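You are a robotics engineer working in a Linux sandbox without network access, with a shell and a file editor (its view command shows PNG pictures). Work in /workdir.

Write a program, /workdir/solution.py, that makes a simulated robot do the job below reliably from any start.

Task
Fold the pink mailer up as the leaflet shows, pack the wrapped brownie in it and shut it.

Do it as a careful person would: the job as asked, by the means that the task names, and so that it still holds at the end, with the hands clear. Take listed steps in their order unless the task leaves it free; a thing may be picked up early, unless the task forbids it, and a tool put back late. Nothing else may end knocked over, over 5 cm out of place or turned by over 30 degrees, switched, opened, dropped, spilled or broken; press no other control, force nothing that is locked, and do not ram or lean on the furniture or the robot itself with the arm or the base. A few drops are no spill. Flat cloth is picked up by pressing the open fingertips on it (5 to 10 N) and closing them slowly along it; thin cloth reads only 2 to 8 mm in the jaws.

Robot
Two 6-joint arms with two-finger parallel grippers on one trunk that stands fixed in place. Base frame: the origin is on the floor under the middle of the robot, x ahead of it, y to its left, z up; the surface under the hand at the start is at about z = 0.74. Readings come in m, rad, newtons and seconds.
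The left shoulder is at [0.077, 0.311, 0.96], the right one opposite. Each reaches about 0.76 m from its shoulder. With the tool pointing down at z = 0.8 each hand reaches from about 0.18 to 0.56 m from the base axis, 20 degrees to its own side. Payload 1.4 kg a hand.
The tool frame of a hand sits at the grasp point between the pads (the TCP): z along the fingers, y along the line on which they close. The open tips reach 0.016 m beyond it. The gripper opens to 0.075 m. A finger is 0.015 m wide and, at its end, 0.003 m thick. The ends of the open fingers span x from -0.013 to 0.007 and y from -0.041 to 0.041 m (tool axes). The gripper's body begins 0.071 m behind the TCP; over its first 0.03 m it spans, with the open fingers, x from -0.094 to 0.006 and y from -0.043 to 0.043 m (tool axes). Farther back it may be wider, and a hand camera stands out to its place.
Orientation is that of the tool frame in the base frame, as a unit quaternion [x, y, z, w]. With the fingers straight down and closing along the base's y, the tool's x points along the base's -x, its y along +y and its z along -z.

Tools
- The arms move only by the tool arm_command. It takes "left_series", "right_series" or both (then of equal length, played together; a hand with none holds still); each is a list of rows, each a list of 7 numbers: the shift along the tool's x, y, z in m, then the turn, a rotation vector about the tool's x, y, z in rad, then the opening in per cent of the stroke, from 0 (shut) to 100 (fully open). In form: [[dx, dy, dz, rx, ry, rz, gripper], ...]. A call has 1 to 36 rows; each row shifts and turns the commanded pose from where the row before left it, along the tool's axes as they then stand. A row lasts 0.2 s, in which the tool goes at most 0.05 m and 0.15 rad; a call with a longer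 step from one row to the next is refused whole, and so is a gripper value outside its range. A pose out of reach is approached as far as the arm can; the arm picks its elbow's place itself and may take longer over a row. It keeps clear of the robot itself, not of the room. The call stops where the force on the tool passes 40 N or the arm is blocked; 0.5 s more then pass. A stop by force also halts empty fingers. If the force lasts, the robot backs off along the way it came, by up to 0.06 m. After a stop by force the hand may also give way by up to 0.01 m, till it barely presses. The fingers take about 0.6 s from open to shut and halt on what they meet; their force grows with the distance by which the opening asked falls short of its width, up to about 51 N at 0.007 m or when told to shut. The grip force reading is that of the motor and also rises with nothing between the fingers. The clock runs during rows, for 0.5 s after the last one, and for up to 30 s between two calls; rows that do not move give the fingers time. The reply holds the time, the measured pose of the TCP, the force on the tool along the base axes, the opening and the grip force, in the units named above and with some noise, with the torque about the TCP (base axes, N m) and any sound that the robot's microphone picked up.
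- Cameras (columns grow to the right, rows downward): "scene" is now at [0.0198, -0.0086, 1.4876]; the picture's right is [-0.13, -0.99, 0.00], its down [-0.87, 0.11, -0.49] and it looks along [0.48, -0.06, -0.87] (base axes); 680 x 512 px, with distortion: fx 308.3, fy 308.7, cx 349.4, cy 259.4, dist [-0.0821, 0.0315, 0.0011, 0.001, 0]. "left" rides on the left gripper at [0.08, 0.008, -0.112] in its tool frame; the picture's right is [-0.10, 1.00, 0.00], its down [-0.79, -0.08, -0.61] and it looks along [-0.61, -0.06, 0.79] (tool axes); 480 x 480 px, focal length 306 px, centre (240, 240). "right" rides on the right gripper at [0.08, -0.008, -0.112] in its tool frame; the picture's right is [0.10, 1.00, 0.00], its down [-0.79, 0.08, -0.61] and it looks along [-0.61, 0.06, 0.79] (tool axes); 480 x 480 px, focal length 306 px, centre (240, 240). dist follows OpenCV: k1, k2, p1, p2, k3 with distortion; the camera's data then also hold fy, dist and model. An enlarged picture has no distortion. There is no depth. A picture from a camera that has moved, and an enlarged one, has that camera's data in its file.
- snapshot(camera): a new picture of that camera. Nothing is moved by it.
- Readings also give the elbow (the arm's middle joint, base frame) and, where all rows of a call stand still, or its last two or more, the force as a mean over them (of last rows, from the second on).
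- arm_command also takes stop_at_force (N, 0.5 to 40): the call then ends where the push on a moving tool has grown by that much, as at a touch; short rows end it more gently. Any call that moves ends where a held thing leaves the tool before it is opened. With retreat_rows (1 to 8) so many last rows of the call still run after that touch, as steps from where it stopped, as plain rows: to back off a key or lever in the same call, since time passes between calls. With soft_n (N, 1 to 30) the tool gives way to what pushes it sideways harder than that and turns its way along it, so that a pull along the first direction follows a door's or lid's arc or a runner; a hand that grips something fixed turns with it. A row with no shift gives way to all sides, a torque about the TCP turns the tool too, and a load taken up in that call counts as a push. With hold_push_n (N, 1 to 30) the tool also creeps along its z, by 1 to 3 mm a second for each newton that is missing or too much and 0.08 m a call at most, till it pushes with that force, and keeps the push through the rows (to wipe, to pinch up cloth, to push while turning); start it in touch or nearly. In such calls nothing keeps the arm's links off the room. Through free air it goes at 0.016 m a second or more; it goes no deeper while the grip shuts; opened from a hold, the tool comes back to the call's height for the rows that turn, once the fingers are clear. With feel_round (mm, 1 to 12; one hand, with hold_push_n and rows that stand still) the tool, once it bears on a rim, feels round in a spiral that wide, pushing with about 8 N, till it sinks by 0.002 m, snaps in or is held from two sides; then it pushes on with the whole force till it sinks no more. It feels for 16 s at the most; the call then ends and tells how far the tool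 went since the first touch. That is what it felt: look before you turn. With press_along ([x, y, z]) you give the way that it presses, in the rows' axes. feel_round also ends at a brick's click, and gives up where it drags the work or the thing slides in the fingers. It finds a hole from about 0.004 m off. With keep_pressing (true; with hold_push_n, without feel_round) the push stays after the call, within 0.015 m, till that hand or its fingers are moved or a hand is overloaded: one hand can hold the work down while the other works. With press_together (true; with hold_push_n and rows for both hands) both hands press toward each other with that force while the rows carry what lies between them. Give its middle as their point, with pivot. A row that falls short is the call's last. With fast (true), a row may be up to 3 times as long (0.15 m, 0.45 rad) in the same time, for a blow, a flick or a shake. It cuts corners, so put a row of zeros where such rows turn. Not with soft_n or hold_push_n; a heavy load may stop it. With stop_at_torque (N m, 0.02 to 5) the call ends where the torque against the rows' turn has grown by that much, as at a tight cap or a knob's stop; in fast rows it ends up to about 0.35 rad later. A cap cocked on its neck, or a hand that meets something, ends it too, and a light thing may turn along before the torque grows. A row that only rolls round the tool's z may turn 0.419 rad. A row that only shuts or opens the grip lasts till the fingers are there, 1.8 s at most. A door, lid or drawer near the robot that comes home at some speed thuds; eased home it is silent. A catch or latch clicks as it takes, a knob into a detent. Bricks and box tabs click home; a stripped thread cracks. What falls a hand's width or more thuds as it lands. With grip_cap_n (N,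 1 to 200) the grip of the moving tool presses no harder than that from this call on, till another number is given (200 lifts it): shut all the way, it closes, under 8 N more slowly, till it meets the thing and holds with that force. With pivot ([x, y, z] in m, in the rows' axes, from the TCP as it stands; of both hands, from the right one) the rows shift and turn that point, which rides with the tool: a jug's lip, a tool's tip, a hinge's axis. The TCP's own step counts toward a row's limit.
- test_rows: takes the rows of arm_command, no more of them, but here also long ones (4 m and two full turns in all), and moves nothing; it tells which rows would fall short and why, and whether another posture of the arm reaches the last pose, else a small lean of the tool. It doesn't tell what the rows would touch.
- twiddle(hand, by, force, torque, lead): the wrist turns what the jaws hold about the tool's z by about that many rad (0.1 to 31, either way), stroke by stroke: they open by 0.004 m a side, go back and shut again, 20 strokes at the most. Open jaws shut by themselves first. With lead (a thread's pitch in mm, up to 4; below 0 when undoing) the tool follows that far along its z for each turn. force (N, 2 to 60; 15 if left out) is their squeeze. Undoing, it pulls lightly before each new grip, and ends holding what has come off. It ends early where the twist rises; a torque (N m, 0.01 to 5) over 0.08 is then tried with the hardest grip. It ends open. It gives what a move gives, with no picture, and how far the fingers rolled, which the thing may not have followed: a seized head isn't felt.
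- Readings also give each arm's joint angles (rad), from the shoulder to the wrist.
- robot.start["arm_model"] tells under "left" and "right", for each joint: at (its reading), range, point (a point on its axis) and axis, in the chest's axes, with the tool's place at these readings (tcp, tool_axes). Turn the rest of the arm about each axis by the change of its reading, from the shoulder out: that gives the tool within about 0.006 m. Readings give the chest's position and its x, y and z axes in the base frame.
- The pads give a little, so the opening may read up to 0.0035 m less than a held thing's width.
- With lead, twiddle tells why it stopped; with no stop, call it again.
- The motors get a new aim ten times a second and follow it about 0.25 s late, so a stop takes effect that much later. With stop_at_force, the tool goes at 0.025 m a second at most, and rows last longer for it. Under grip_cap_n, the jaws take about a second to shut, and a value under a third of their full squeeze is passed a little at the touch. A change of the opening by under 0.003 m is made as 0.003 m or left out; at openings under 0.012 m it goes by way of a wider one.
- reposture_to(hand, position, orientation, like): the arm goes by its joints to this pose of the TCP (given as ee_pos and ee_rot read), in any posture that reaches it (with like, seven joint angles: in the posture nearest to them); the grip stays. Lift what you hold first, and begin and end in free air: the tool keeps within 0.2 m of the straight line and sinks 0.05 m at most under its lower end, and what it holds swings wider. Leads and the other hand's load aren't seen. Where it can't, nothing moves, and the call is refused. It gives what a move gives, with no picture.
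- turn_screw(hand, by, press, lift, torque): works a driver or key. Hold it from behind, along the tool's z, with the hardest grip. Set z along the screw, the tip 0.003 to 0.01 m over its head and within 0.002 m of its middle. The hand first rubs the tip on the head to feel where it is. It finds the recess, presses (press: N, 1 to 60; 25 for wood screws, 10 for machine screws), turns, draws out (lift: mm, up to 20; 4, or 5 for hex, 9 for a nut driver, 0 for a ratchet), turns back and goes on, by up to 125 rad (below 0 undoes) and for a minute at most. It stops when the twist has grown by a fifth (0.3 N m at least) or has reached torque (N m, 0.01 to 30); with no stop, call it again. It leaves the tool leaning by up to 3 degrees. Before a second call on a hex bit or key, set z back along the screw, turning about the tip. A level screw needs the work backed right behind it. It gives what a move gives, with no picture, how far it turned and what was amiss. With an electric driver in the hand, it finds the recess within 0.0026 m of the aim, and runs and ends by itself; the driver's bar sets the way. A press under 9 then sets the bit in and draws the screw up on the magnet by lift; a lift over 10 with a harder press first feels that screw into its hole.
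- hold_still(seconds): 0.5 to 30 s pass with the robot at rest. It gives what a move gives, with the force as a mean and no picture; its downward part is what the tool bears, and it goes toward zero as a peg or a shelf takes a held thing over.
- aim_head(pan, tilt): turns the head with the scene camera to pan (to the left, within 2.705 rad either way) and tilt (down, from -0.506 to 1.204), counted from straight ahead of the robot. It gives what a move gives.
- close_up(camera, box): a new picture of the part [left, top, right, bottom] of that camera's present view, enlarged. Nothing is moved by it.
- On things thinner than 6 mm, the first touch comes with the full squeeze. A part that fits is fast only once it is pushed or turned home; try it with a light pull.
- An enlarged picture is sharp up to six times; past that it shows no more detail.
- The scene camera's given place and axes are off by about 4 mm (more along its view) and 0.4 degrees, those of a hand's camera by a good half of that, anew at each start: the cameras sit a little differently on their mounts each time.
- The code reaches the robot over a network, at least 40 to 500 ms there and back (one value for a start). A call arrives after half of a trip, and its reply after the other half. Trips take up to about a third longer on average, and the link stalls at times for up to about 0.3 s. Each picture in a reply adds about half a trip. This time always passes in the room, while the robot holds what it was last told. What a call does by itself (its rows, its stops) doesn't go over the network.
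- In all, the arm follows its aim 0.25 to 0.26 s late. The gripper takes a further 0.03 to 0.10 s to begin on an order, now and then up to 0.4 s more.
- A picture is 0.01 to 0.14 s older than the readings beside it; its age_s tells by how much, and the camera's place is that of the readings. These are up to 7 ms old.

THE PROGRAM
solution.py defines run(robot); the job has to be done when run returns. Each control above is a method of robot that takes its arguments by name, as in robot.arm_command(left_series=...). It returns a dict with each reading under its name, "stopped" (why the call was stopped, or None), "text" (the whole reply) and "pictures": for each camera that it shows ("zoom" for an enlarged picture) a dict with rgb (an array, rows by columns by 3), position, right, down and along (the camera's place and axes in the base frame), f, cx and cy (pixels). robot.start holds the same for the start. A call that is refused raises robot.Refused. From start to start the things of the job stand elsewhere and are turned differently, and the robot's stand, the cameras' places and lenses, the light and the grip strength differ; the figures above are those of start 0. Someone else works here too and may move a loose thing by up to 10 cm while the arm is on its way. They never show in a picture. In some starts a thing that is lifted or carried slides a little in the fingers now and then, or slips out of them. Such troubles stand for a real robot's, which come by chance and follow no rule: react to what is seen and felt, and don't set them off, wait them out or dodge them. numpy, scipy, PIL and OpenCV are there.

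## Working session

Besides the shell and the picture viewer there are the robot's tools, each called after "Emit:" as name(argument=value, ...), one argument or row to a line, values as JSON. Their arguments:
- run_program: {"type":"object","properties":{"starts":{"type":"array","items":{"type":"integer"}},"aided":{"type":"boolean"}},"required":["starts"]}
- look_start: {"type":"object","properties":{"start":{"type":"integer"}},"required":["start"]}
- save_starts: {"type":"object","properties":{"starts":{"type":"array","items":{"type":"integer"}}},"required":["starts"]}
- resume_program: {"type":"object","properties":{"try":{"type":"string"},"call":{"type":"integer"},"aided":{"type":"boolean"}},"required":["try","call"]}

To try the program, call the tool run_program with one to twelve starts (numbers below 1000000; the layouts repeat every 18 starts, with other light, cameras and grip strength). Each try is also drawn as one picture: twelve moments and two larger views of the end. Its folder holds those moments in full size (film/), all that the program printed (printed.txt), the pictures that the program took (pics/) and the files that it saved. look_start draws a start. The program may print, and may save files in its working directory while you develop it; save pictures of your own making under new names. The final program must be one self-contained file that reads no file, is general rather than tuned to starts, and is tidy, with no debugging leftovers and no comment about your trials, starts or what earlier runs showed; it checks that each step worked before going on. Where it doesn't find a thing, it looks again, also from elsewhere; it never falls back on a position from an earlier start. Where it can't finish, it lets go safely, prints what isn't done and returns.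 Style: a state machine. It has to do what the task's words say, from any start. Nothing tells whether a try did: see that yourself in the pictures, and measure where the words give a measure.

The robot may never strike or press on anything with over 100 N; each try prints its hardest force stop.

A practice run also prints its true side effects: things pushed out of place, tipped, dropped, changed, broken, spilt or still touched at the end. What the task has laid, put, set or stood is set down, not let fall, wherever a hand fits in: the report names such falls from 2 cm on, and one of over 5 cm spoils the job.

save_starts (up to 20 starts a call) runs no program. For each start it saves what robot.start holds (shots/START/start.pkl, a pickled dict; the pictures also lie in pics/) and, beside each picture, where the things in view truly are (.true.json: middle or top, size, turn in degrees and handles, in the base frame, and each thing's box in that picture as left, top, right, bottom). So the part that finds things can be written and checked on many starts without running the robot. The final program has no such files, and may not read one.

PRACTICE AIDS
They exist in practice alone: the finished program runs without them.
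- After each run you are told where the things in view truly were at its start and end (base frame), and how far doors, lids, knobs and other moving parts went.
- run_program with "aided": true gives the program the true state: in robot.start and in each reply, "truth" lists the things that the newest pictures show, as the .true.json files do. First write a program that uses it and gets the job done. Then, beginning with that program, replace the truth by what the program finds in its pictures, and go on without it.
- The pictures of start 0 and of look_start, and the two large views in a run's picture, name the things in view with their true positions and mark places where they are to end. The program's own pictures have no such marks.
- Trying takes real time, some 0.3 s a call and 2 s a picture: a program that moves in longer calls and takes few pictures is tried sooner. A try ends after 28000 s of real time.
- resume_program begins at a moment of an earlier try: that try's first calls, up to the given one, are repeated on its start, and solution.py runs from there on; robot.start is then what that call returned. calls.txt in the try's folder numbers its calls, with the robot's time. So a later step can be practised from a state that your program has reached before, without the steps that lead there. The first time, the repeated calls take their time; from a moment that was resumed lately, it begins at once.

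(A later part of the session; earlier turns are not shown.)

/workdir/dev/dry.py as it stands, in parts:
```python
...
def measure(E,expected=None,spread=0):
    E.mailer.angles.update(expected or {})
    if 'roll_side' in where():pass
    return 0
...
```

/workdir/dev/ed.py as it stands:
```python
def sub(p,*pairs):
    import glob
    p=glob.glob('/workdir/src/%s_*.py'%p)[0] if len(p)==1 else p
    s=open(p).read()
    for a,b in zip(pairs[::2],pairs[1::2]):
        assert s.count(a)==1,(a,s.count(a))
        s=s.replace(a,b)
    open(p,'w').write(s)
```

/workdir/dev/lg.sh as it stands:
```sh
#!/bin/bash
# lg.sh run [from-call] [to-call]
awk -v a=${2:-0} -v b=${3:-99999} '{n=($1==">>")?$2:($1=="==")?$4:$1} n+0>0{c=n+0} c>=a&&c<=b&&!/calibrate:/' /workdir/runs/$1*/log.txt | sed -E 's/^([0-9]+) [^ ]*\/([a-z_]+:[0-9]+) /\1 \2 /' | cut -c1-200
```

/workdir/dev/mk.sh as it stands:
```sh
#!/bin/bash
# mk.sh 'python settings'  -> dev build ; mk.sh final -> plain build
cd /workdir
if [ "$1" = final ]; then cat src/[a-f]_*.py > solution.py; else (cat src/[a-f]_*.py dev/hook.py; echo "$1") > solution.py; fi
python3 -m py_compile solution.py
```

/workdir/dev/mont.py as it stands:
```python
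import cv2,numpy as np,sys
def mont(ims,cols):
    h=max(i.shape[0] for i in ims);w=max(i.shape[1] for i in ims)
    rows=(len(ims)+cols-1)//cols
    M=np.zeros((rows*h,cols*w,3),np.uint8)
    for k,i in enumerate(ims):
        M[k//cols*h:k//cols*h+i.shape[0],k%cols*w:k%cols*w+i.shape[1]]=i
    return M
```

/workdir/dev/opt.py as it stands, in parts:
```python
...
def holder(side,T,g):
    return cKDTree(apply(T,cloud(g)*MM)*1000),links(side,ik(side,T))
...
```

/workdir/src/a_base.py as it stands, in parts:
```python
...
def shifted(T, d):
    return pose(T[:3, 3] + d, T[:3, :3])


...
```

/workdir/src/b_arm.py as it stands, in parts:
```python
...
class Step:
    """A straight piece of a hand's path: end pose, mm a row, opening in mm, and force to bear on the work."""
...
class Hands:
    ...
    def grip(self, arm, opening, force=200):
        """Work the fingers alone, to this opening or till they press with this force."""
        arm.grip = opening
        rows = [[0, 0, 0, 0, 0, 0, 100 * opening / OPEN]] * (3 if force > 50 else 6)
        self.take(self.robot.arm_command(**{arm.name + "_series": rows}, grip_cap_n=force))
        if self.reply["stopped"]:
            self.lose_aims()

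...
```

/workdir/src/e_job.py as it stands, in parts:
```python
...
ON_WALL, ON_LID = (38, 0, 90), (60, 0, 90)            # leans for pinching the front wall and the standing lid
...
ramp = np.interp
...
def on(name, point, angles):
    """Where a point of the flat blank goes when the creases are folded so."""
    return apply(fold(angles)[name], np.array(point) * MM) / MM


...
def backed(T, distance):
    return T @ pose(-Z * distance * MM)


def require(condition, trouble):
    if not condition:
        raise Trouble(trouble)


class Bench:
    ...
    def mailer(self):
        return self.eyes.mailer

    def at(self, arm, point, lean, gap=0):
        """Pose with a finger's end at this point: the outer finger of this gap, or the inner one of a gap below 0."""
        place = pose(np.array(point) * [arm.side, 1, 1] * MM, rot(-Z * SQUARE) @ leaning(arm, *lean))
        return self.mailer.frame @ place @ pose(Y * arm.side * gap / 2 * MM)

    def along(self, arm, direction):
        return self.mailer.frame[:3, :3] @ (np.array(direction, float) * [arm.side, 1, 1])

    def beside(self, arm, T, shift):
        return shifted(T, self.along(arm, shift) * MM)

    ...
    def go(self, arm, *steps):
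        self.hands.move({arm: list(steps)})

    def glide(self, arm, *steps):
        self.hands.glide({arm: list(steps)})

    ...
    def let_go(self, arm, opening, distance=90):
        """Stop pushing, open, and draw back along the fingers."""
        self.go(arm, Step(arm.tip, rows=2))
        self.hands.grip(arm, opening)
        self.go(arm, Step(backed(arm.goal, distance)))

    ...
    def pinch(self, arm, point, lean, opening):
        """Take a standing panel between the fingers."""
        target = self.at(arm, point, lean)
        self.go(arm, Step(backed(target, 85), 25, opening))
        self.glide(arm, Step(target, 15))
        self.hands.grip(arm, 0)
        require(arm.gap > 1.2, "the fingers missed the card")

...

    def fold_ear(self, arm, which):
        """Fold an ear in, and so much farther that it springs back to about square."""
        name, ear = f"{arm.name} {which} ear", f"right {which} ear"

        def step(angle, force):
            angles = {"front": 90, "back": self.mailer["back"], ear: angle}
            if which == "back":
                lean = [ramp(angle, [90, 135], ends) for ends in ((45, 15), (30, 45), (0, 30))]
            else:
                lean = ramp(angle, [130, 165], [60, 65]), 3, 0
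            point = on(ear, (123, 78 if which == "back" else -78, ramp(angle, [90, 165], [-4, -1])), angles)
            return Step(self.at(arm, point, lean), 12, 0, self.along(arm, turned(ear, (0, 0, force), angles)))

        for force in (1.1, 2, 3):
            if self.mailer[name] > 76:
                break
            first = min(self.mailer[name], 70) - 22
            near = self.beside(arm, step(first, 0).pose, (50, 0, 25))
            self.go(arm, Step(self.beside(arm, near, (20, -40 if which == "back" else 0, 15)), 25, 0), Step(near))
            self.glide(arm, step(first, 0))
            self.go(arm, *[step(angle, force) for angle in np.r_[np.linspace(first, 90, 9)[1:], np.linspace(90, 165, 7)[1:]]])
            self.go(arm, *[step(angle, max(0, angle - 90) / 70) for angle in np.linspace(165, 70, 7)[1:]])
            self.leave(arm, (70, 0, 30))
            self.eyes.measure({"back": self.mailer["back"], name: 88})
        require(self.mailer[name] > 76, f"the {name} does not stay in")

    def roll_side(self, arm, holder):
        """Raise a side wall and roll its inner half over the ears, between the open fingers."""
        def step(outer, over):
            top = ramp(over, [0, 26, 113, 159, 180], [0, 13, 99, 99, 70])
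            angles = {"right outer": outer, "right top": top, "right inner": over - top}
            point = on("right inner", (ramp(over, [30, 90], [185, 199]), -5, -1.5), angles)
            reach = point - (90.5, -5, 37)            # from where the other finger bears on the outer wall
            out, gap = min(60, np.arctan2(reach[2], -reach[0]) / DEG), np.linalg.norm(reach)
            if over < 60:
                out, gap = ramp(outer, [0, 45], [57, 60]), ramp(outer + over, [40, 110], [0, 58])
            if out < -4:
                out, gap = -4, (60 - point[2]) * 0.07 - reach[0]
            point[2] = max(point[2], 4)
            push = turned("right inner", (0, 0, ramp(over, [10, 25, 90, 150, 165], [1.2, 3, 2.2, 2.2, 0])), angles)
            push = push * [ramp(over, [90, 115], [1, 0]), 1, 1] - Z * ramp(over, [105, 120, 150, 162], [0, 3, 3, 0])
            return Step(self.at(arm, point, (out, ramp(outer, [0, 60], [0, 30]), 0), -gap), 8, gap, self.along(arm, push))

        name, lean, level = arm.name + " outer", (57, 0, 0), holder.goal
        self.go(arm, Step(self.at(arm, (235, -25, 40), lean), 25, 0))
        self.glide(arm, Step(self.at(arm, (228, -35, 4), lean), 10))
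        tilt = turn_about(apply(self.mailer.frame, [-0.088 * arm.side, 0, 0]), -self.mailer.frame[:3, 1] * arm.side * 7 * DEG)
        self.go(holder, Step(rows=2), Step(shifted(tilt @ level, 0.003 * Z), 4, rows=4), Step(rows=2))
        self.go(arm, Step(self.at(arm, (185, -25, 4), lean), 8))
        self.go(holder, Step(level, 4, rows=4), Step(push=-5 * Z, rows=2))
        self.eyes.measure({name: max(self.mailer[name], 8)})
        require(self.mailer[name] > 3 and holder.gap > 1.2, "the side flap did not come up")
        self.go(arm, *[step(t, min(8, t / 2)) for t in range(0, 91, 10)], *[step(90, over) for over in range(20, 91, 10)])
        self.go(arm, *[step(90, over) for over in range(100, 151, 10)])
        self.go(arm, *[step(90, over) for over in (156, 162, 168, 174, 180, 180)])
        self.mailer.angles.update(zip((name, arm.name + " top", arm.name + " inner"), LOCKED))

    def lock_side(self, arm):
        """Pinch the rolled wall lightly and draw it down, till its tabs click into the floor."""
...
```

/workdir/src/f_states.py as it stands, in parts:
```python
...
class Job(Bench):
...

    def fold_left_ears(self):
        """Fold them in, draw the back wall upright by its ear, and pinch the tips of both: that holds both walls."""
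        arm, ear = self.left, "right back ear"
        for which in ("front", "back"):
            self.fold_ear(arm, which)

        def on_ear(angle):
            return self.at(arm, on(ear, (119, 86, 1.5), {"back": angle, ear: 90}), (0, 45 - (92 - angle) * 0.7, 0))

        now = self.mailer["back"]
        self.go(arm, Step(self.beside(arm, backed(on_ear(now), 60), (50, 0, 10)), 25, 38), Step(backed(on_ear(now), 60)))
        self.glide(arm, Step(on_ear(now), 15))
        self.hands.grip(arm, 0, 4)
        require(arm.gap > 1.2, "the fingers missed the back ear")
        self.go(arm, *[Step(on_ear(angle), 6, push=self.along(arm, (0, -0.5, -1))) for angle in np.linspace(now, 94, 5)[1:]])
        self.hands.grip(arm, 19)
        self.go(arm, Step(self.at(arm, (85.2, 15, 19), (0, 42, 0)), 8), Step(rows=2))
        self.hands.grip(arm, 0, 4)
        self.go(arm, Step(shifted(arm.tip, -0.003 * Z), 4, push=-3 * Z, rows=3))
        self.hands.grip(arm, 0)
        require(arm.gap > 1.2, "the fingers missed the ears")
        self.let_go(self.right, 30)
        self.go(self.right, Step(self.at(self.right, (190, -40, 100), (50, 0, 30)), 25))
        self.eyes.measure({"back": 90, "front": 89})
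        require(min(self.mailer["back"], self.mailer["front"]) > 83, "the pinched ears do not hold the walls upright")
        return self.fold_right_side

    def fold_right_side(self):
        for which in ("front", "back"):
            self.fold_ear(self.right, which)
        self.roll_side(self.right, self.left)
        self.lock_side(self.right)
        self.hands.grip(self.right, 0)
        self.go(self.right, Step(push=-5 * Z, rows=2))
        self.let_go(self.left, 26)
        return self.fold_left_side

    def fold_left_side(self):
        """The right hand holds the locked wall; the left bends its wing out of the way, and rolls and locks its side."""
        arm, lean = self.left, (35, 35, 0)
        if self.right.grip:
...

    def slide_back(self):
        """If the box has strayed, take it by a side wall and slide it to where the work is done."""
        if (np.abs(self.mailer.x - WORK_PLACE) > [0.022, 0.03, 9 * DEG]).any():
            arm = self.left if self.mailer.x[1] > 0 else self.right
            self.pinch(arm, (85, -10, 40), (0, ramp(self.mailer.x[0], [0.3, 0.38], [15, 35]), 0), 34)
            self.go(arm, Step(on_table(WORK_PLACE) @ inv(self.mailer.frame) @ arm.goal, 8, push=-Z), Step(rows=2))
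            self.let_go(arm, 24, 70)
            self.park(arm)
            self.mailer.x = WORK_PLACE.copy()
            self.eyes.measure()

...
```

```bash
cd /workdir && dev/lg.sh 062 132; cat > dev/sm.py <<'EOF'
import sys,glob;sys.path.insert(0,'/workdir/dev')
from mont import *
d=glob.glob('/workdir/runs/%s*'%sys.argv[1])[0];f=sorted(glob.glob(d+'/s*.jpg'))
f=[x for x in f if int(x[-8:-4])>=int(sys.argv[2])][:int(sys.argv[3]) if len(sys.argv)>3 else 6]
ims=[cv2.resize(cv2.imread(x),(520,392)) for x in f]
if len(sys.argv)>4:ims.append(cv2.resize(cv2.imread(sorted(glob.glob(d+'/film/*'))[-1])[60:290,160:465],(520,392),interpolation=cv2.INTER_CUBIC))
cv2.imwrite('/workdir/view/a.png',mont(ims,3 if len(ims)>4 else 2))
EOF
python3 dev/sm.py 062 195 5 1
```

```text
132 SEE raise_back:1335/measure:794 [340.1  -0.6 -89.6] err[ 2.1 -2.6 -0.6] met0.98 wr0.00 back49/48
133 raise_back:1337 L(-50,20,40) m(-0,-3,4) g0 back=138 RBE=-4 LBE=-3 LW=13
134 raise_back:1338 L(-52,15,29) m(-2,1,6) g0 back=147 RBE=-21 LBE=-21
135 raise_back:1339 L(-70,108,87) m(-1,-0,-2) g0 box(333,4,741,-87,0) back=82 RBE=-11 LBE=-11
136 leave:921 L(-181,113,86) m(-2,4,-3) g0 
137 leave:921 R(154,-11,56) m(-3,3,3) g0 
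138 raise_back:1342 L(-198,0,105) m(2,0,5) g0 
139 SEE raise_back:1343/measure:794 [334.9   1.1 -87.5] err[ 1.9 -2.9 -0.5] met0.93 wr0.00 back82/82 RBE-12/-11 LBE-12/-11
== bend_front call 139 t 352.5
140 drag:1015 L(-178,-14,56) m(-1,-3,1) g0 R(174,-16,56) m(-2,0,1) g0 
141 drag:1016 L(-130,-10,13) m(-0,0,0) g0 R(131,-9,13) m(1,1,-0) g0 
142 drag:1017 L(-133,-10,1) m(-3,-0,-2) g0 R(133,-11,1) m(3,-1,-2) g0 
143 drag:1025 L(-173,58,55) m(0,4,0) g0 R(179,40,55) m(-1,2,-0) g0 box(385,3,741,-88,0) back=77
144 SEE t:1350/drag_to:997/measure:794 [386.8  -0.1 -88.5] err[ 1.8 -3.1 -0.5] met0.94 wr0.00 
145 hold_down:941 L(-17,-19,59) m(-2,-1,-1) g0 box(384,0,741,-89,0) 
146 hold_down:942 L(-16,-17,12) m(-1,1,1) g0 
147 hold_down:943 L(-22,-22,-2) m(-7,-4,-5) g0 
148 SEE bend_front:1352/measure:794 [386.9  -3.3 -89. ] err[ 1.9 -2.3 -0. ] met0.92 wr0.00 
149 scoop:1044 R(105,-78,52) m(-3,2,0) g75 
150 scoop:1045 R(107,-79,14) m(0,1,1) g75 
151 scoop:1045 R(107,-79,14) m(0,1,1) g75 
152 scoop:1046 R(96,-80,6) m(-4,0,-1) g75 
153 scoop:1049 R(85,-79,40) m(-1,1,-4) g75 RFE=44
154 scoop:1051 R(193,-79,92) m(1,1,-1) g75 RFE=18
155 SEE nt:1362/scoop:1053/measure:794 [387.1  -3.2 -89.1] err[ 2.1 -2.2 -0.1] met0.93 wr0.00 RFE16/18
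156 bend_front:1363 R(143,-93,61) m(1,2,-3) g75 
157 bend_front:1364 R(131,-95,38) m(1,0,-0) g75 
158 bend_front:1365 R(77,-108,37) m(1,-2,-0) g75 RFE=23
159 bend_front:1366 R(60,-106,36) m(4,0,-1) g75 front=7 RFE=30
160 bend_front:1367 R(60,-98,49) m(5,-1,-9) g75 front=25 RFE=37
161 bend_front:1368 R(59,-63,64) m(6,7,-10) g75 box(391,4,741,-87,0) front=60
162 bend_front:1369 R(57,-103,49) m(1,-0,-1) g75 front=29 RFE=31
163 leave:921 R(145,-95,75) m(-0,8,1) g75 RFE=19
164 SEE bend_front:1371/measure:794 [393.8   1.  -87.2] err[ 2.8 -3.  -0.2] met0.91 wr0.00 front28/28 RFE19/19
== raise_front call 164 t 411.4
165 raise_front:1387 R(98,-88,77) m(-2,-2,0) g75 
166 raise_front:1388 R(41,-85,8) m(1,1,1) g69 
167 raise_front:1389 R(38,-70,25) m(-2,-4,-0) g43 box(395,4,741,-86,0) front=50
168 raise_front:1390 R(37,-61,34) m(-3,-4,0) g7 front=81
169 raise_front:1391 R(37,-56,34) m(-3,1,1) g3 front=89
170 raise_front:1392 R(38,-57,33) m(-2,-0,-0) g3 
171 leave:921 L(-83,-19,75) m(2,6,2) g0 box(393,4,742,-86,0) 
172 raise_front:1395 L(-192,-28,79) m(-2,2,-1) g0 
173 SEE raise_front:1396/measure:794 [395.8   1.1 -86.5] err[ 2.8 -2.9 -0.5] met0.87 wr0.01 front89/89 back76/76
== fold_left_ears call 173 t 433.5
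174 fold_ear:1074 L(-170,-79,47) m(-2,-3,-1) g0 
175 fold_ear:1075 L(-120,-77,23) m(-2,-1,0) g0 LFE=3
176 fold_ear:1076 L(-51,-44,21) m(-2,0,-2) g0 box(395,1,741,-87,0) LFE=172
177 fold_ear:1077 L(-104,-22,23) m(-1,1,-0) g0 LFE=90
178 leave:921 L(-175,-17,53) m(-1,5,-0) g0 
179 SEE 1404/fold_ear:1079/measure:794 [397.1  -1.9 -86.9] err[ 2.1 -2.9  0.1] met0.87 wr0.01 back76/76 LFE91/90
180 fold_ear:1074 L(-166,87,41) m(-2,1,-0) g0 
181 fold_ear:1075 L(-122,97,20) m(-8,10,4) g0 box(394,-1,741,-87,0) 
182 fold_ear:1076 L(-49,51,27) m(1,1,1) g0 back=66 LBE=160
183 fold_ear:1077 L(-105,28,30) m(-2,-1,-1) g0 LBE=84
184 leave:921 L(-175,33,62) m(-2,4,2) g0 
185 SEE 1404/fold_ear:1079/measure:794 [396.7  -4.4 -87.2] err[ 2.7 -2.4 -0.2] met0.86 wr0.01 back65/65 LBE85/84
186 fold_left_ears:1410 L(-83,10,96) m(2,-2,0) g38 
187 fold_left_ears:1411 L(-86,37,42) m(-1,-1,-1) g38 
188 fold_left_ears:1412 L(-85,39,41) m(0,0,-1) g3 LBE=90
189 fold_left_ears:1414 L(-86,21,29) m(-1,0,1) g3 back=90
190 fold_left_ears:1415 L(-86,20,26) m(-1,-1,-2) g19 back=82 LBE=84
191 fold_left_ears:1416 L(-86,15,19) m(-0,-0,-0) g19 
192 fold_left_ears:1417 L(-85,15,19) m(0,-0,0) g3 LBE=90
193 fold_left_ears:1418 L(-86,12,13) m(-1,-3,-3) g3 back=88
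194 fold_left_ears:1419 L(-86,12,13) m(-1,-3,-3) g2 
195 let_go:925 R(38,-58,34) m(-0,1,1) g3 
196 let_go:926 R(38,-57,36) m(-1,2,2) g30 
197 let_go:927 R(91,-54,106) m(-1,4,1) g30 
198 fold_left_ears:1422 R(191,-37,97) m(1,3,-3) g30 
199 SEE old_left_ears:1423/measure:794 [396.8  -4.6 -86.7] err[ 2.8 -2.6  0.3] met0.88 wr0.05 front90/90 back88/88
== fold_right_side call 199 t 505.6
200 fold_ear:1074 R(172,-66,49) m(-1,-3,1) g0 
201 fold_ear:1075 R(122,-62,23) m(-0,1,0) g0 
202 fold_ear:1076 R(60,-33,20) m(11,11,-3) g0 box(391,3,742,-89,0) RFE=128 RBE=-2 LFE=93 LBE=93
203 fold_ear:1077 R(102,-20,23) m(-1,3,0) g0 RFE=67 RBE=-11
204 leave:921 R(173,-18,51) m(0,5,-2) g0 
205 SEE 1429/fold_ear:1079/measure:794 [393.8   0.7 -89.2] err[ 1.8 -2.3 -0.2] met0.91 wr0.05 back89/89 RFE68/67 LBE85/92
206 fold_ear:1074 R(166,-36,48) m(0,-2,-0) g0 
207 fold_ear:1075 R(116,-33,22) m(0,-0,-1) g0 
208 fold_ear:1076 R(51,-46,22) m(2,-1,-1) g0 RFE=172
209 fold_ear:1077 R(102,-21,22) m(-2,1,-1) g0 RFE=91
210 leave:921 R(173,-17,52) m(-0,6,-1) g0 
211 SEE 1429/fold_ear:1079/measure:794 [394.8   0.7 -88.8] err[ 2.8 -2.3  0.2] met0.92 wr0.05 back88/89 RFE92/91 LBE85/92
212 fold_ear:1074 R(164,83,48) m(-0,0,1) g0 
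213 fold_ear:1075 R(115,86,24) m(1,3,2) g0 RBE=-6
214 fold_ear:1076 R(42,49,30) m(-8,4,6) g0 box(400,0,742,-84,0) RBE=165 LFE=88 LBE=88
215 fold_ear:1077 R(102,27,27) m(-1,3,3) g0 RFE=70 RBE=87
216 leave:921 R(174,29,56) m(1,5,2) g0 
217 SEE 1429/fold_ear:1079/measure:794 [401.9  -1.9 -84.6] err[ 1.9 -1.9 -0.6] met0.87 wr0.05 back88/89 RFE91/71 RBE87/87
218 roll_side:1100 R(237,-14,33) m(2,11,-7) g0 
219 roll_side:1101 R(229,-36,4) m(1,-1,0) g0 
220 roll_side:1103 L(-88,11,17) m(-4,-2,-2) g2 box(398,2,754,-85,6) front=85 LO=5
221 roll_side:1104 R(185,-26,3) m(-0,-1,-1) g0 brownie(520,-203,754,-90,0) front=52
222 roll_side:1105 L(-85,9,13) m(-2,-4,-3) g2 box(396,-2,742,-85,0) RO=10 RT=5 RI=4 LO=1
223 SEE 430/roll_side:1106/measure:794 [398.3  -3.8 -85.4] err[ 2.3 -1.8 -0.4] met0.53 wr0.06 front90/52 RFE90/71 RO13/10
225 roll_side:1108 R(64,-1,56) m(1,4,6) g60 box(391,6,741,-89,0) brownie(528,-202,754,-82,0) RFE=93 RBE=94 RO=91 RT=14 RI=72 LFE=94 LBE=94
226 roll_side:1109 R(61,6,57) m(-13,11,36) g40 RBE=118 RT=5 RI=95
227 roll_side:1110 R(72,21,62) m(-14,26,46) g18 box(400,6,741,-85,0) RFE=91 RBE=90 RT=8 RI=99 LFE=90 LBE=90
228 lock_side:1117 R(73,31,64) m(-12,31,43) g15 RT=15 RI=92
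229 lock_side:1118 R(73,32,64) m(-12,32,43) g12 
230 lock_side:1120 R(75,30,57) m(-10,30,36) g12 RI=94
231 lock_side:1121 R(76,41,71) m(1,11,14) g0 RO=84 RI=72
232 lock_side:1124 R(76,41,71) m(1,11,14) g6 RI=74
233 lock_side:1117 R(67,45,69) m(-18,45,48) g6 RFE=101 RO=90
234 lock_side:1118 R(64,44,68) m(-21,44,47) g0 
!! SETBACK 234
```

View /workdir/view/a.png

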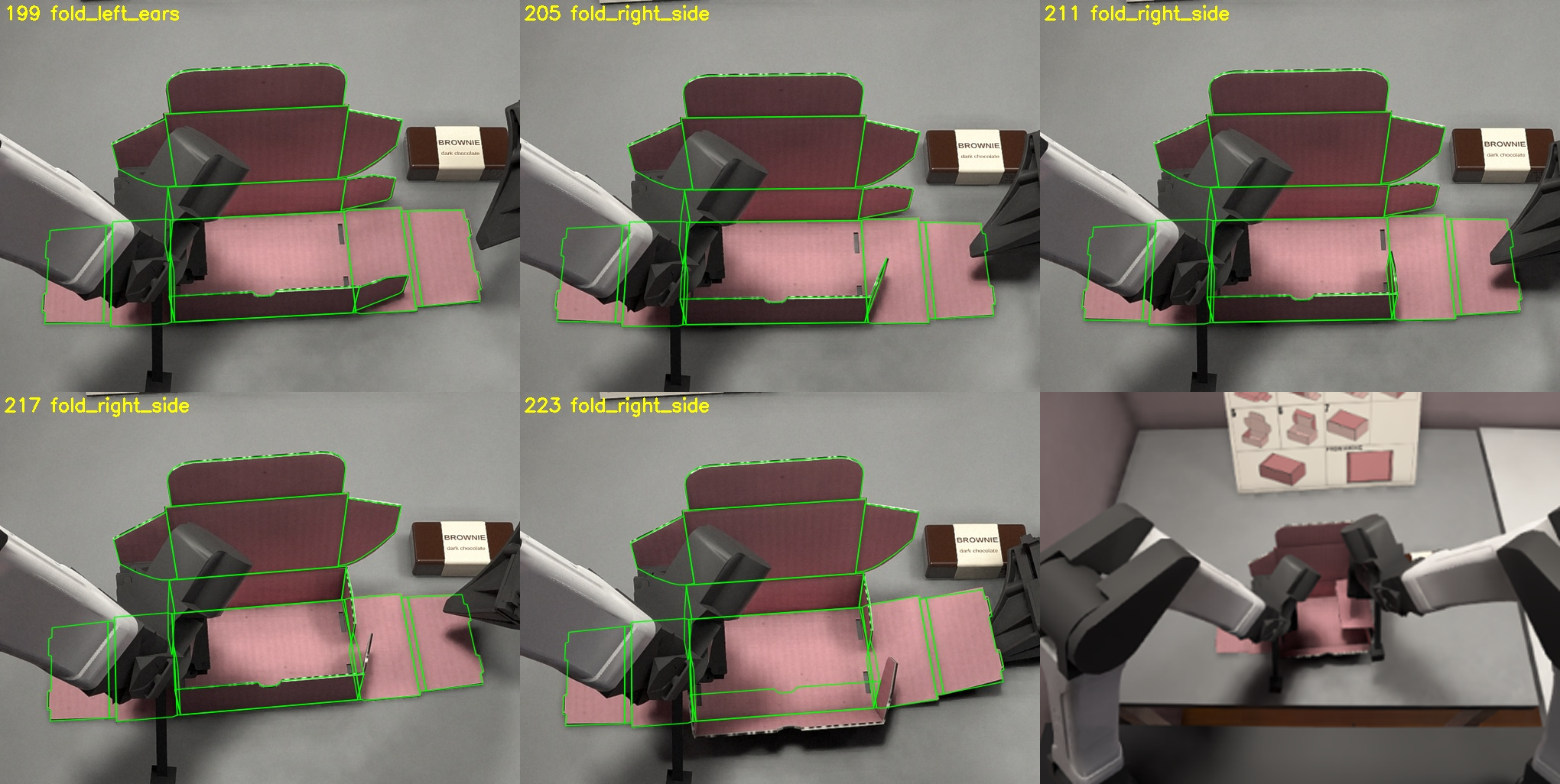

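```bash
cd /workdir && python3 - <<'EOF'
exec(open('dev/ed.py').read())
s=open('src/f_states.py').read()
a=s.index('    def fold_left_ears(');b=s.index('    def slide_back(')
s=s[:a]+'''    def fold_left_ears(self):
        """Fold them in, and take the front wall over from the right hand."""
        self.fold_ears(self.left)
        self.pinch(self.left, (40, -56.5, 32), ON_WALL, 36)
        self.go(self.left, Step(push=-6 * Z, rows=2))
        self.let_go(self.right, 30)
        self.go(self.right, Step(self.at(self.right, (190, -40, 100), (50, 0, 30)), 25))
        self.eyes.measure({"back": self.mailer["back"], "front": 89})
        require(self.mailer["front"] > 78, "the front wall is not upright")
        return self.fold_right_ears

    def fold_right_ears(self):
        """Fold them in, draw the back wall upright by its ear, and pinch the tips of both: that holds both walls."""
        arm, ear = self.right, "right back ear"

        def on_ear(angle):
            return self.at(arm, on(ear, (119, 86, 1.5), {"back": angle, ear: 90}), (0, 45 - (92 - angle) * 0.7, 0))

        self.fold_ears(arm)
        now = self.mailer["back"]
        self.go(arm, Step(self.beside(arm, backed(on_ear(now), 60), (50, 0, 10)), 25, 38), Step(backed(on_ear(now), 60)))
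        self.glide(arm, Step(on_ear(now), 15))
        self.hands.grip(arm, 0, 4)
        require(arm.gap > 1.2, "the fingers missed the back ear")
        self.go(arm, *[Step(on_ear(angle), 6, push=self.along(arm, (0, -0.5, -1))) for angle in np.linspace(now, 94, 5)[1:]])
        self.hands.grip(arm, 19)
        self.go(arm, Step(self.at(arm, (85.2, 12, 19), (0, 42, 0)), 8), Step(rows=2))
        self.hands.grip(arm, 0, 4)
        self.go(arm, Step(shifted(arm.tip, -0.003 * Z), 4, push=-3 * Z, rows=3))
        self.hands.grip(arm, 0)
        require(arm.gap > 1.2, "the fingers missed the ears")
        self.let_go(self.left, 30)
        self.go(self.left, Step(self.at(self.left, (190, -40, 100), (40, 20, 20)), 25))
        self.eyes.measure({"back": 90, "front": 89, "left wing": self.mailer["left wing"]})
        require(min(self.mailer["back"], self.mailer["front"]) > 83, "the pinched ears do not hold the walls upright")
        return self.fold_left_side

    def fold_left_side(self):
        """Bend the wing back out of the way; roll the side wall, lock it, and keep hold of it."""
        arm, lean = self.left, (35, 35, 0)
        if self.mailer["left wing"] > 3:
            self.go(arm, Step(self.at(arm, (130, 0, 130), lean), 25, 0), Step(self.at(arm, (116, 40, 122), lean)),
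                    Step(self.at(arm, (114, 88, 120), lean), 8, push=self.along(arm, 2 * Y)))
            self.go(arm, Step(self.at(arm, (130, 30, 122), lean), 15), Step(self.at(arm, (190, 0, 90), lean), 25))
            self.mailer.angles["left wing"] = -2
        self.roll_side(arm, self.right)
        self.lock_side(arm)
        self.hands.grip(arm, 0)
        self.go(arm, Step(push=-5 * Z, rows=2))
        self.let_go(self.right, 26)
        return self.fold_right_side

    def fold_right_side(self):
        arm = self.right
        if self.left.grip:
            self.pinch(self.left, (85, 5, 22), (0, 38, 0), 30)
            self.go(self.left, Step(push=-5 * Z, rows=2))
        self.go(arm, Step(self.at(arm, (190, -20, 110), (35, 35, 0)), 25))
        self.eyes.measure({name: self.mailer[name] for name in ("right front ear", "right back ear")})
        require(min(self.mailer["right front ear"], self.mailer["right back ear"]) > 55, "the right ears have come out")
        self.roll_side(arm, self.left)
        self.lock_side(arm)
        for arm in self.hands.both:
            self.let_go(arm, 24, 80)
            self.go(arm, Step(self.at(arm, (200, -30, 130), (30, 15, 60)), 25))
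        self.eyes.measure({"left outer": 90, "right outer": 90})
        require(min(self.mailer["left outer"], self.mailer["right outer"]) > 80, "a side wall has sprung open")
        return self.pack

'''+s[b:]
open('src/f_states.py','w').write(s)
sub('e','''    def fold_ear(self, arm, which):
''','''    def fold_ears(self, arm):
        for which in ("front", "back"):
            self.fold_ear(arm, which)

    def fold_ear(self, arm, which):
''','''self.eyes.measure({"back": self.mailer["back"], name: 88})''','''self.eyes.measure({"back": self.mailer["back"], f"{arm.name} front ear": 88, name: 88})''',
'(out, ramp(outer, [0, 60], [0, 30]), 0)','(out, ramp(outer, [0, 60], [15, 30]), 0)',
'arm.name + " outer", (57, 0, 0), holder.goal','arm.name + " outer", (57, 15, 0), holder.goal',
'''        self.eyes.measure({name: max(self.mailer[name], 8)})
        require(self.mailer[name] > 3 and holder.gap > 1.2, "the side flap did not come up")
''','''        self.eyes.measure({"back": 90, "front": 89, name: max(self.mailer[name], 8)})
        require(min(self.mailer["back"], self.mailer["front"]) > 82 and holder.gap > 1.2, "the walls have slipped from the hand")
        require(self.mailer[name] > 3, "the side flap did not come up")
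''')
EOF
dev/mk.sh 'MAXSET=1'
```

```text
(no output)
```

Emit:
resume_program(
  try="062_start5",
  call=173,
  aided=true,
)

```text
start 5: the program ran to its end; ended at 571 s after 49 calls; force stops 0; side effects: mailer right back ear is still touched; picture: runs/063_start5/film.png
truly, at the start (base frame, m): pink mailer middle [0.341, 0.004, 0.741], turned -85.0 degrees; wrapped brownie middle [0.446, -0.252, 0.754], turned -179.0 degrees; pink mailer inside top [0.345, 0.005, 0.743], turned -85.0 degrees; pink mailer left outer wall middle [0.33, 0.121, 0.741], turned to -0.0 degrees (shut 90.0, open 0.0); pink mailer left wall top middle [0.327, 0.153, 0.741], turned to 0.0 degrees (shut 90.0, open 0.0); pink mailer left front ear middle [0.247, 0.106, 0.741], turned to -0.0 degrees (shut 90.0, open 0.0); pink mailer left inner wall middle [0.324, 0.185, 0.741], turned to 0.0 degrees (shut 90.0, open 0.0); pink mailer left back ear middle [0.415, 0.121, 0.741], turned to 0.0 degrees (shut 90.0, open 0.0); pink mailer front wall middle [0.256, -0.003, 0.741], turned to 0.0 degrees (shut 90.0, open 0.0); pink mailer back wall middle [0.426, 0.012, 0.741], turned to -0.0 degrees (shut 90.0, open 0.0); pink mailer left lid wing middle [0.501, 0.117, 0.741], turned to 0.0 degrees (shut 90.0, open 0.0); pink mailer lid middle [0.509, 0.02, 0.741], turned to -0.0 degrees (shut 90.0, open 0.0); pink mailer right outer wall middle [0.351, -0.113, 0.741], turned to -0.0 degrees (shut 90.0, open 0.0); pink mailer right front ear middle [0.267, -0.113, 0.741], turned to -0.0 degrees (shut 90.0, open 0.0); pink mailer right back ear middle [0.434, -0.098, 0.741], turned to 0.0 degrees (shut 90.0, open 0.0); pink mailer right wall top middle [0.354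, -0.145, 0.741], turned to 0.0 degrees (shut 90.0, open 0.0)
truly, at the end (base frame, m): pink mailer middle [0.41, 0.008, 0.742], turned -93.0 degrees; wrapped brownie middle [0.519, -0.205, 0.754], turned -90.0 degrees; pink mailer inside top [0.414, 0.008, 0.743], turned -93.0 degrees; pink mailer right back ear middle [0.442, -0.081, 0.772], turned to 83.8 degrees (shut 90.0, open 0.0); pink mailer right outer wall middle [0.405, -0.109, 0.742], turned to 0.3 degrees (shut 90.0, open 0.0); pink mailer right front ear middle [0.352, -0.079, 0.778], turned to 79.7 degrees (shut 90.0, open 0.0); pink mailer right wall top middle [0.403, -0.142, 0.742], turned to 0.6 degrees (shut 90.0, open 0.0); pink mailer right inner wall middle [0.401, -0.173, 0.742], turned to -0.0 degrees (shut 90.0, open 0.0); pink mailer right lid wing middle [0.476, -0.094, 0.854], turned to 0.3 degrees (shut 90.0, open 0.0); pink mailer back wall middle [0.471, 0.005, 0.77], turned to 82.5 degrees (shut 90.0, open 0.0); pink mailer front wall middle [0.336, 0.012, 0.764], turned to 52.3 degrees (shut 90.0, open 0.0); pink mailer left front ear middle [0.361, 0.095, 0.779], turned to 91.2 degrees (shut 90.0, open 0.0); pink mailer left inner wall middle [0.419, 0.189, 0.742], turned to -0.0 degrees (shut 90.0, open 0.0); pink mailer lid middle [0.481, 0.005, 0.854], turned to 0.2 degrees (shut 90.0, open 0.0); pink mailer left wall top middle [0.418, 0.158, 0.742], turned to 0.6 degrees (shut 90.0, open 0.0); pink mailer left outer wall middle [0.416, 0.125, 0.742], turned to 0.3 degrees (shut 90.0, open 0.0)
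truly, parts that move: pink mailer left outer wall turns from 90 (shut) to 0 (open) degrees: -0 at the start, -0.1 to 0.7 on the way, 0.3 at the end; pink mailer left wall top turns from 90 (shut) to 0 (open) degrees: 0 at the start, 0 to 0.9 on the way, 0.6 at the end; pink mailer left front ear turns from 90 (shut) to 0 (open) degrees: -0 at the start, -0 to 172 on the way, 91.2 at the end; pink mailer left inner wall turns from 90 (shut) to 0 (open) degrees: 0 at the start, 0 to 0 on the way, -0 at the end; pink mailer left back ear turns from 90 (shut) to 0 (open) degrees: 0 at the start, -21 to 160.5 on the way, 84.4 at the end; pink mailer front wall turns from 90 (shut) to 0 (open) degrees: 0 at the start, 0 to 90.2 on the way, 52.3 at the end; pink mailer back wall turns from 90 (shut) to 0 (open) degrees: -0 at the start, -0.1 to 147.1 on the way, 82.5 at the end; pink mailer left lid wing turns from 90 (shut) to 0 (open) degrees: 0 at the start, 0 to 14.8 on the way, 12.4 at the end
fold_right_ears: the pinched ears do not hold the walls upright
fold_left@173 fold_righ@194 recover@222 222
```

```bash
cd /workdir && ls && wc -l src/* && dev/lg.sh 063 173
```

```text
__pycache__
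dev
old
pics
runs
shots
solution.py
src
start0
state
view
   78 src/a_base.py
  283 src/b_arm.py
  113 src/c_see.py
  358 src/d_mailer.py
  384 src/e_job.py
  367 src/f_states.py
 1583 total
== fold_left_ears call 173 t 433.7
174 fold_ear:1078 L(-170,-79,48) m(-2,-3,0) g0 box(393,3,742,-86,0) brownie(519,-205,754,-90,0) front=89 back=76 RFE=19 RBE=-11 LBE=-11? LW=13?
175 fold_ear:1079 L(-121,-76,24) m(-3,-0,1) g0 LFE=3
176 fold_ear:1080 L(-51,-44,22) m(-2,0,-1) g0 box(394,1,741,-87,0) LFE=172
177 fold_ear:1081 L(-104,-22,23) m(-1,1,-0) g0 LFE=91
178 leave:921 L(-175,-18,53) m(-1,5,-0) g0 
179 SEE 1058/fold_ear:1083/measure:794 [396.8  -1.8 -86.8] err[ 2.8 -2.8  0.2] met0.88 wr0.01 back76/76 LFE92/91
180 fold_ear:1078 L(-164,85,41) m(-1,-1,-0) g0 
181 fold_ear:1079 L(-121,98,21) m(-8,11,4) g0 box(394,-1,741,-87,0) 
182 fold_ear:1080 L(-49,52,27) m(1,2,2) g0 back=66 LBE=160
183 fold_ear:1081 L(-104,30,30) m(-1,0,-1) g0 LBE=85
184 leave:921 L(-175,33,62) m(-2,4,1) g0 
185 SEE 1058/fold_ear:1083/measure:794 [396.3  -4.3 -87.2] err[ 2.3 -2.3 -0.2] met0.87 wr0.01 back65/65 LFE92/91 LBE85/85
186 pinch:948 L(-89,-55,100) m(3,1,1) g36 
187 pinch:949 L(-41,-59,30) m(-1,-3,-2) g36 
188 pinch:950 L(-41,-58,30) m(-1,-1,-2) g2 
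189 fold_left_ears:1409 L(-42,-57,29) m(-2,-1,-3) g2 
190 let_go:925 R(38,-58,34) m(-1,1,1) g3 
191 let_go:926 R(38,-58,35) m(-1,1,2) g30 
192 let_go:927 R(92,-56,105) m(-1,3,-0) g30 
193 fold_left_ears:1411 R(191,-38,99) m(1,2,-1) g30 
194 SEE old_left_ears:1412/measure:794 [396.8  -5.2 -87.2] err[ 2.8 -3.2 -0.2] met0.91 wr0.01 front89/90 back65/65
== fold_right_ears call 194 t 491.2
195 fold_ear:1078 R(172,-66,49) m(-1,-2,1) g0 
196 fold_ear:1079 R(122,-63,23) m(-1,-0,0) g0 
197 fold_ear:1080 R(50,-43,22) m(1,1,-1) g0 box(396,-2,742,-87,0) RFE=172
198 fold_ear:1081 R(102,-20,23) m(-1,2,-0) g0 RFE=91
199 leave:921 R(174,-17,53) m(0,6,-0) g0 
200 SEE 1058/fold_ear:1083/measure:794 [398.7  -5.  -87.2] err[ 2.7 -3.  -0.2] met0.92 wr0.01 back66/65 RFE92/91
201 fold_ear:1078 R(164,89,36) m(0,0,0) g0 
202 fold_ear:1079 R(124,99,14) m(11,10,3) g0 box(396,0,742,-85,0) 
203 fold_ear:1080 R(47,56,29) m(-2,1,3) g0 back=63 RBE=164
204 fold_ear:1081 R(104,37,36) m(0,3,1) g0 RBE=86
205 leave:921 R(175,41,66) m(1,6,1) g0 
206 SEE 1058/fold_ear:1083/measure:794 [399.2  -3.1 -86.3] err[ 3.2 -3.1 -0.3] met0.92 wr0.01 back63/63 RFE92/91 RBE86/86
207 fold_right_ears:1425 R(83,15,98) m(-2,1,0) g38 
208 fold_right_ears:1426 R(85,38,42) m(0,-2,-1) g38 
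209 fold_right_ears:1427 R(84,43,44) m(-1,3,1) g3 RBE=90
210 fold_right_ears:1429 R(85,24,34) m(-0,3,5) g3 back=87
211 fold_right_ears:1430 R(88,19,26) m(3,-2,-3) g19 back=82 RBE=86
212 fold_right_ears:1431 R(84,14,21) m(-1,2,2) g19 
213 fold_right_ears:1432 R(85,13,20) m(-1,1,1) g2 RBE=91
214 fold_right_ears:1433 R(85,12,19) m(0,-1,2) g2 
215 fold_right_ears:1434 R(85,12,19) m(0,-1,2) g2 
216 let_go:925 L(-41,-57,31) m(1,1,1) g2 
217 let_go:926 L(-43,-59,30) m(-0,-2,-0) g31 box(404,4,742,-90,1) front=62 RFE=86 RBE=87
218 let_go:927 L(-95,-54,101) m(1,4,-1) g30 box(410,8,742,-93,0) front=52 RFE=80 RBE=84
219 fold_right_ears:1437 L(-190,-39,100) m(-0,1,-0) g30 
220 SEE ld_right_ears:1438/measure:794 [393.1  10.2 -87.3] err[-16.9   2.2   5.7] met0.26 wr0.09 front119/52 back7/82 RFE92/80 LW-3/12
222 SEE ld_right_ears:1438/measure:798 [412.5   5.4 -93.2] err[ 2.5 -2.6 -0.2] met0.80 wr0.04 front52/52 back82/82 RFE98/80 LW14/12
!! SETBACK 222
```

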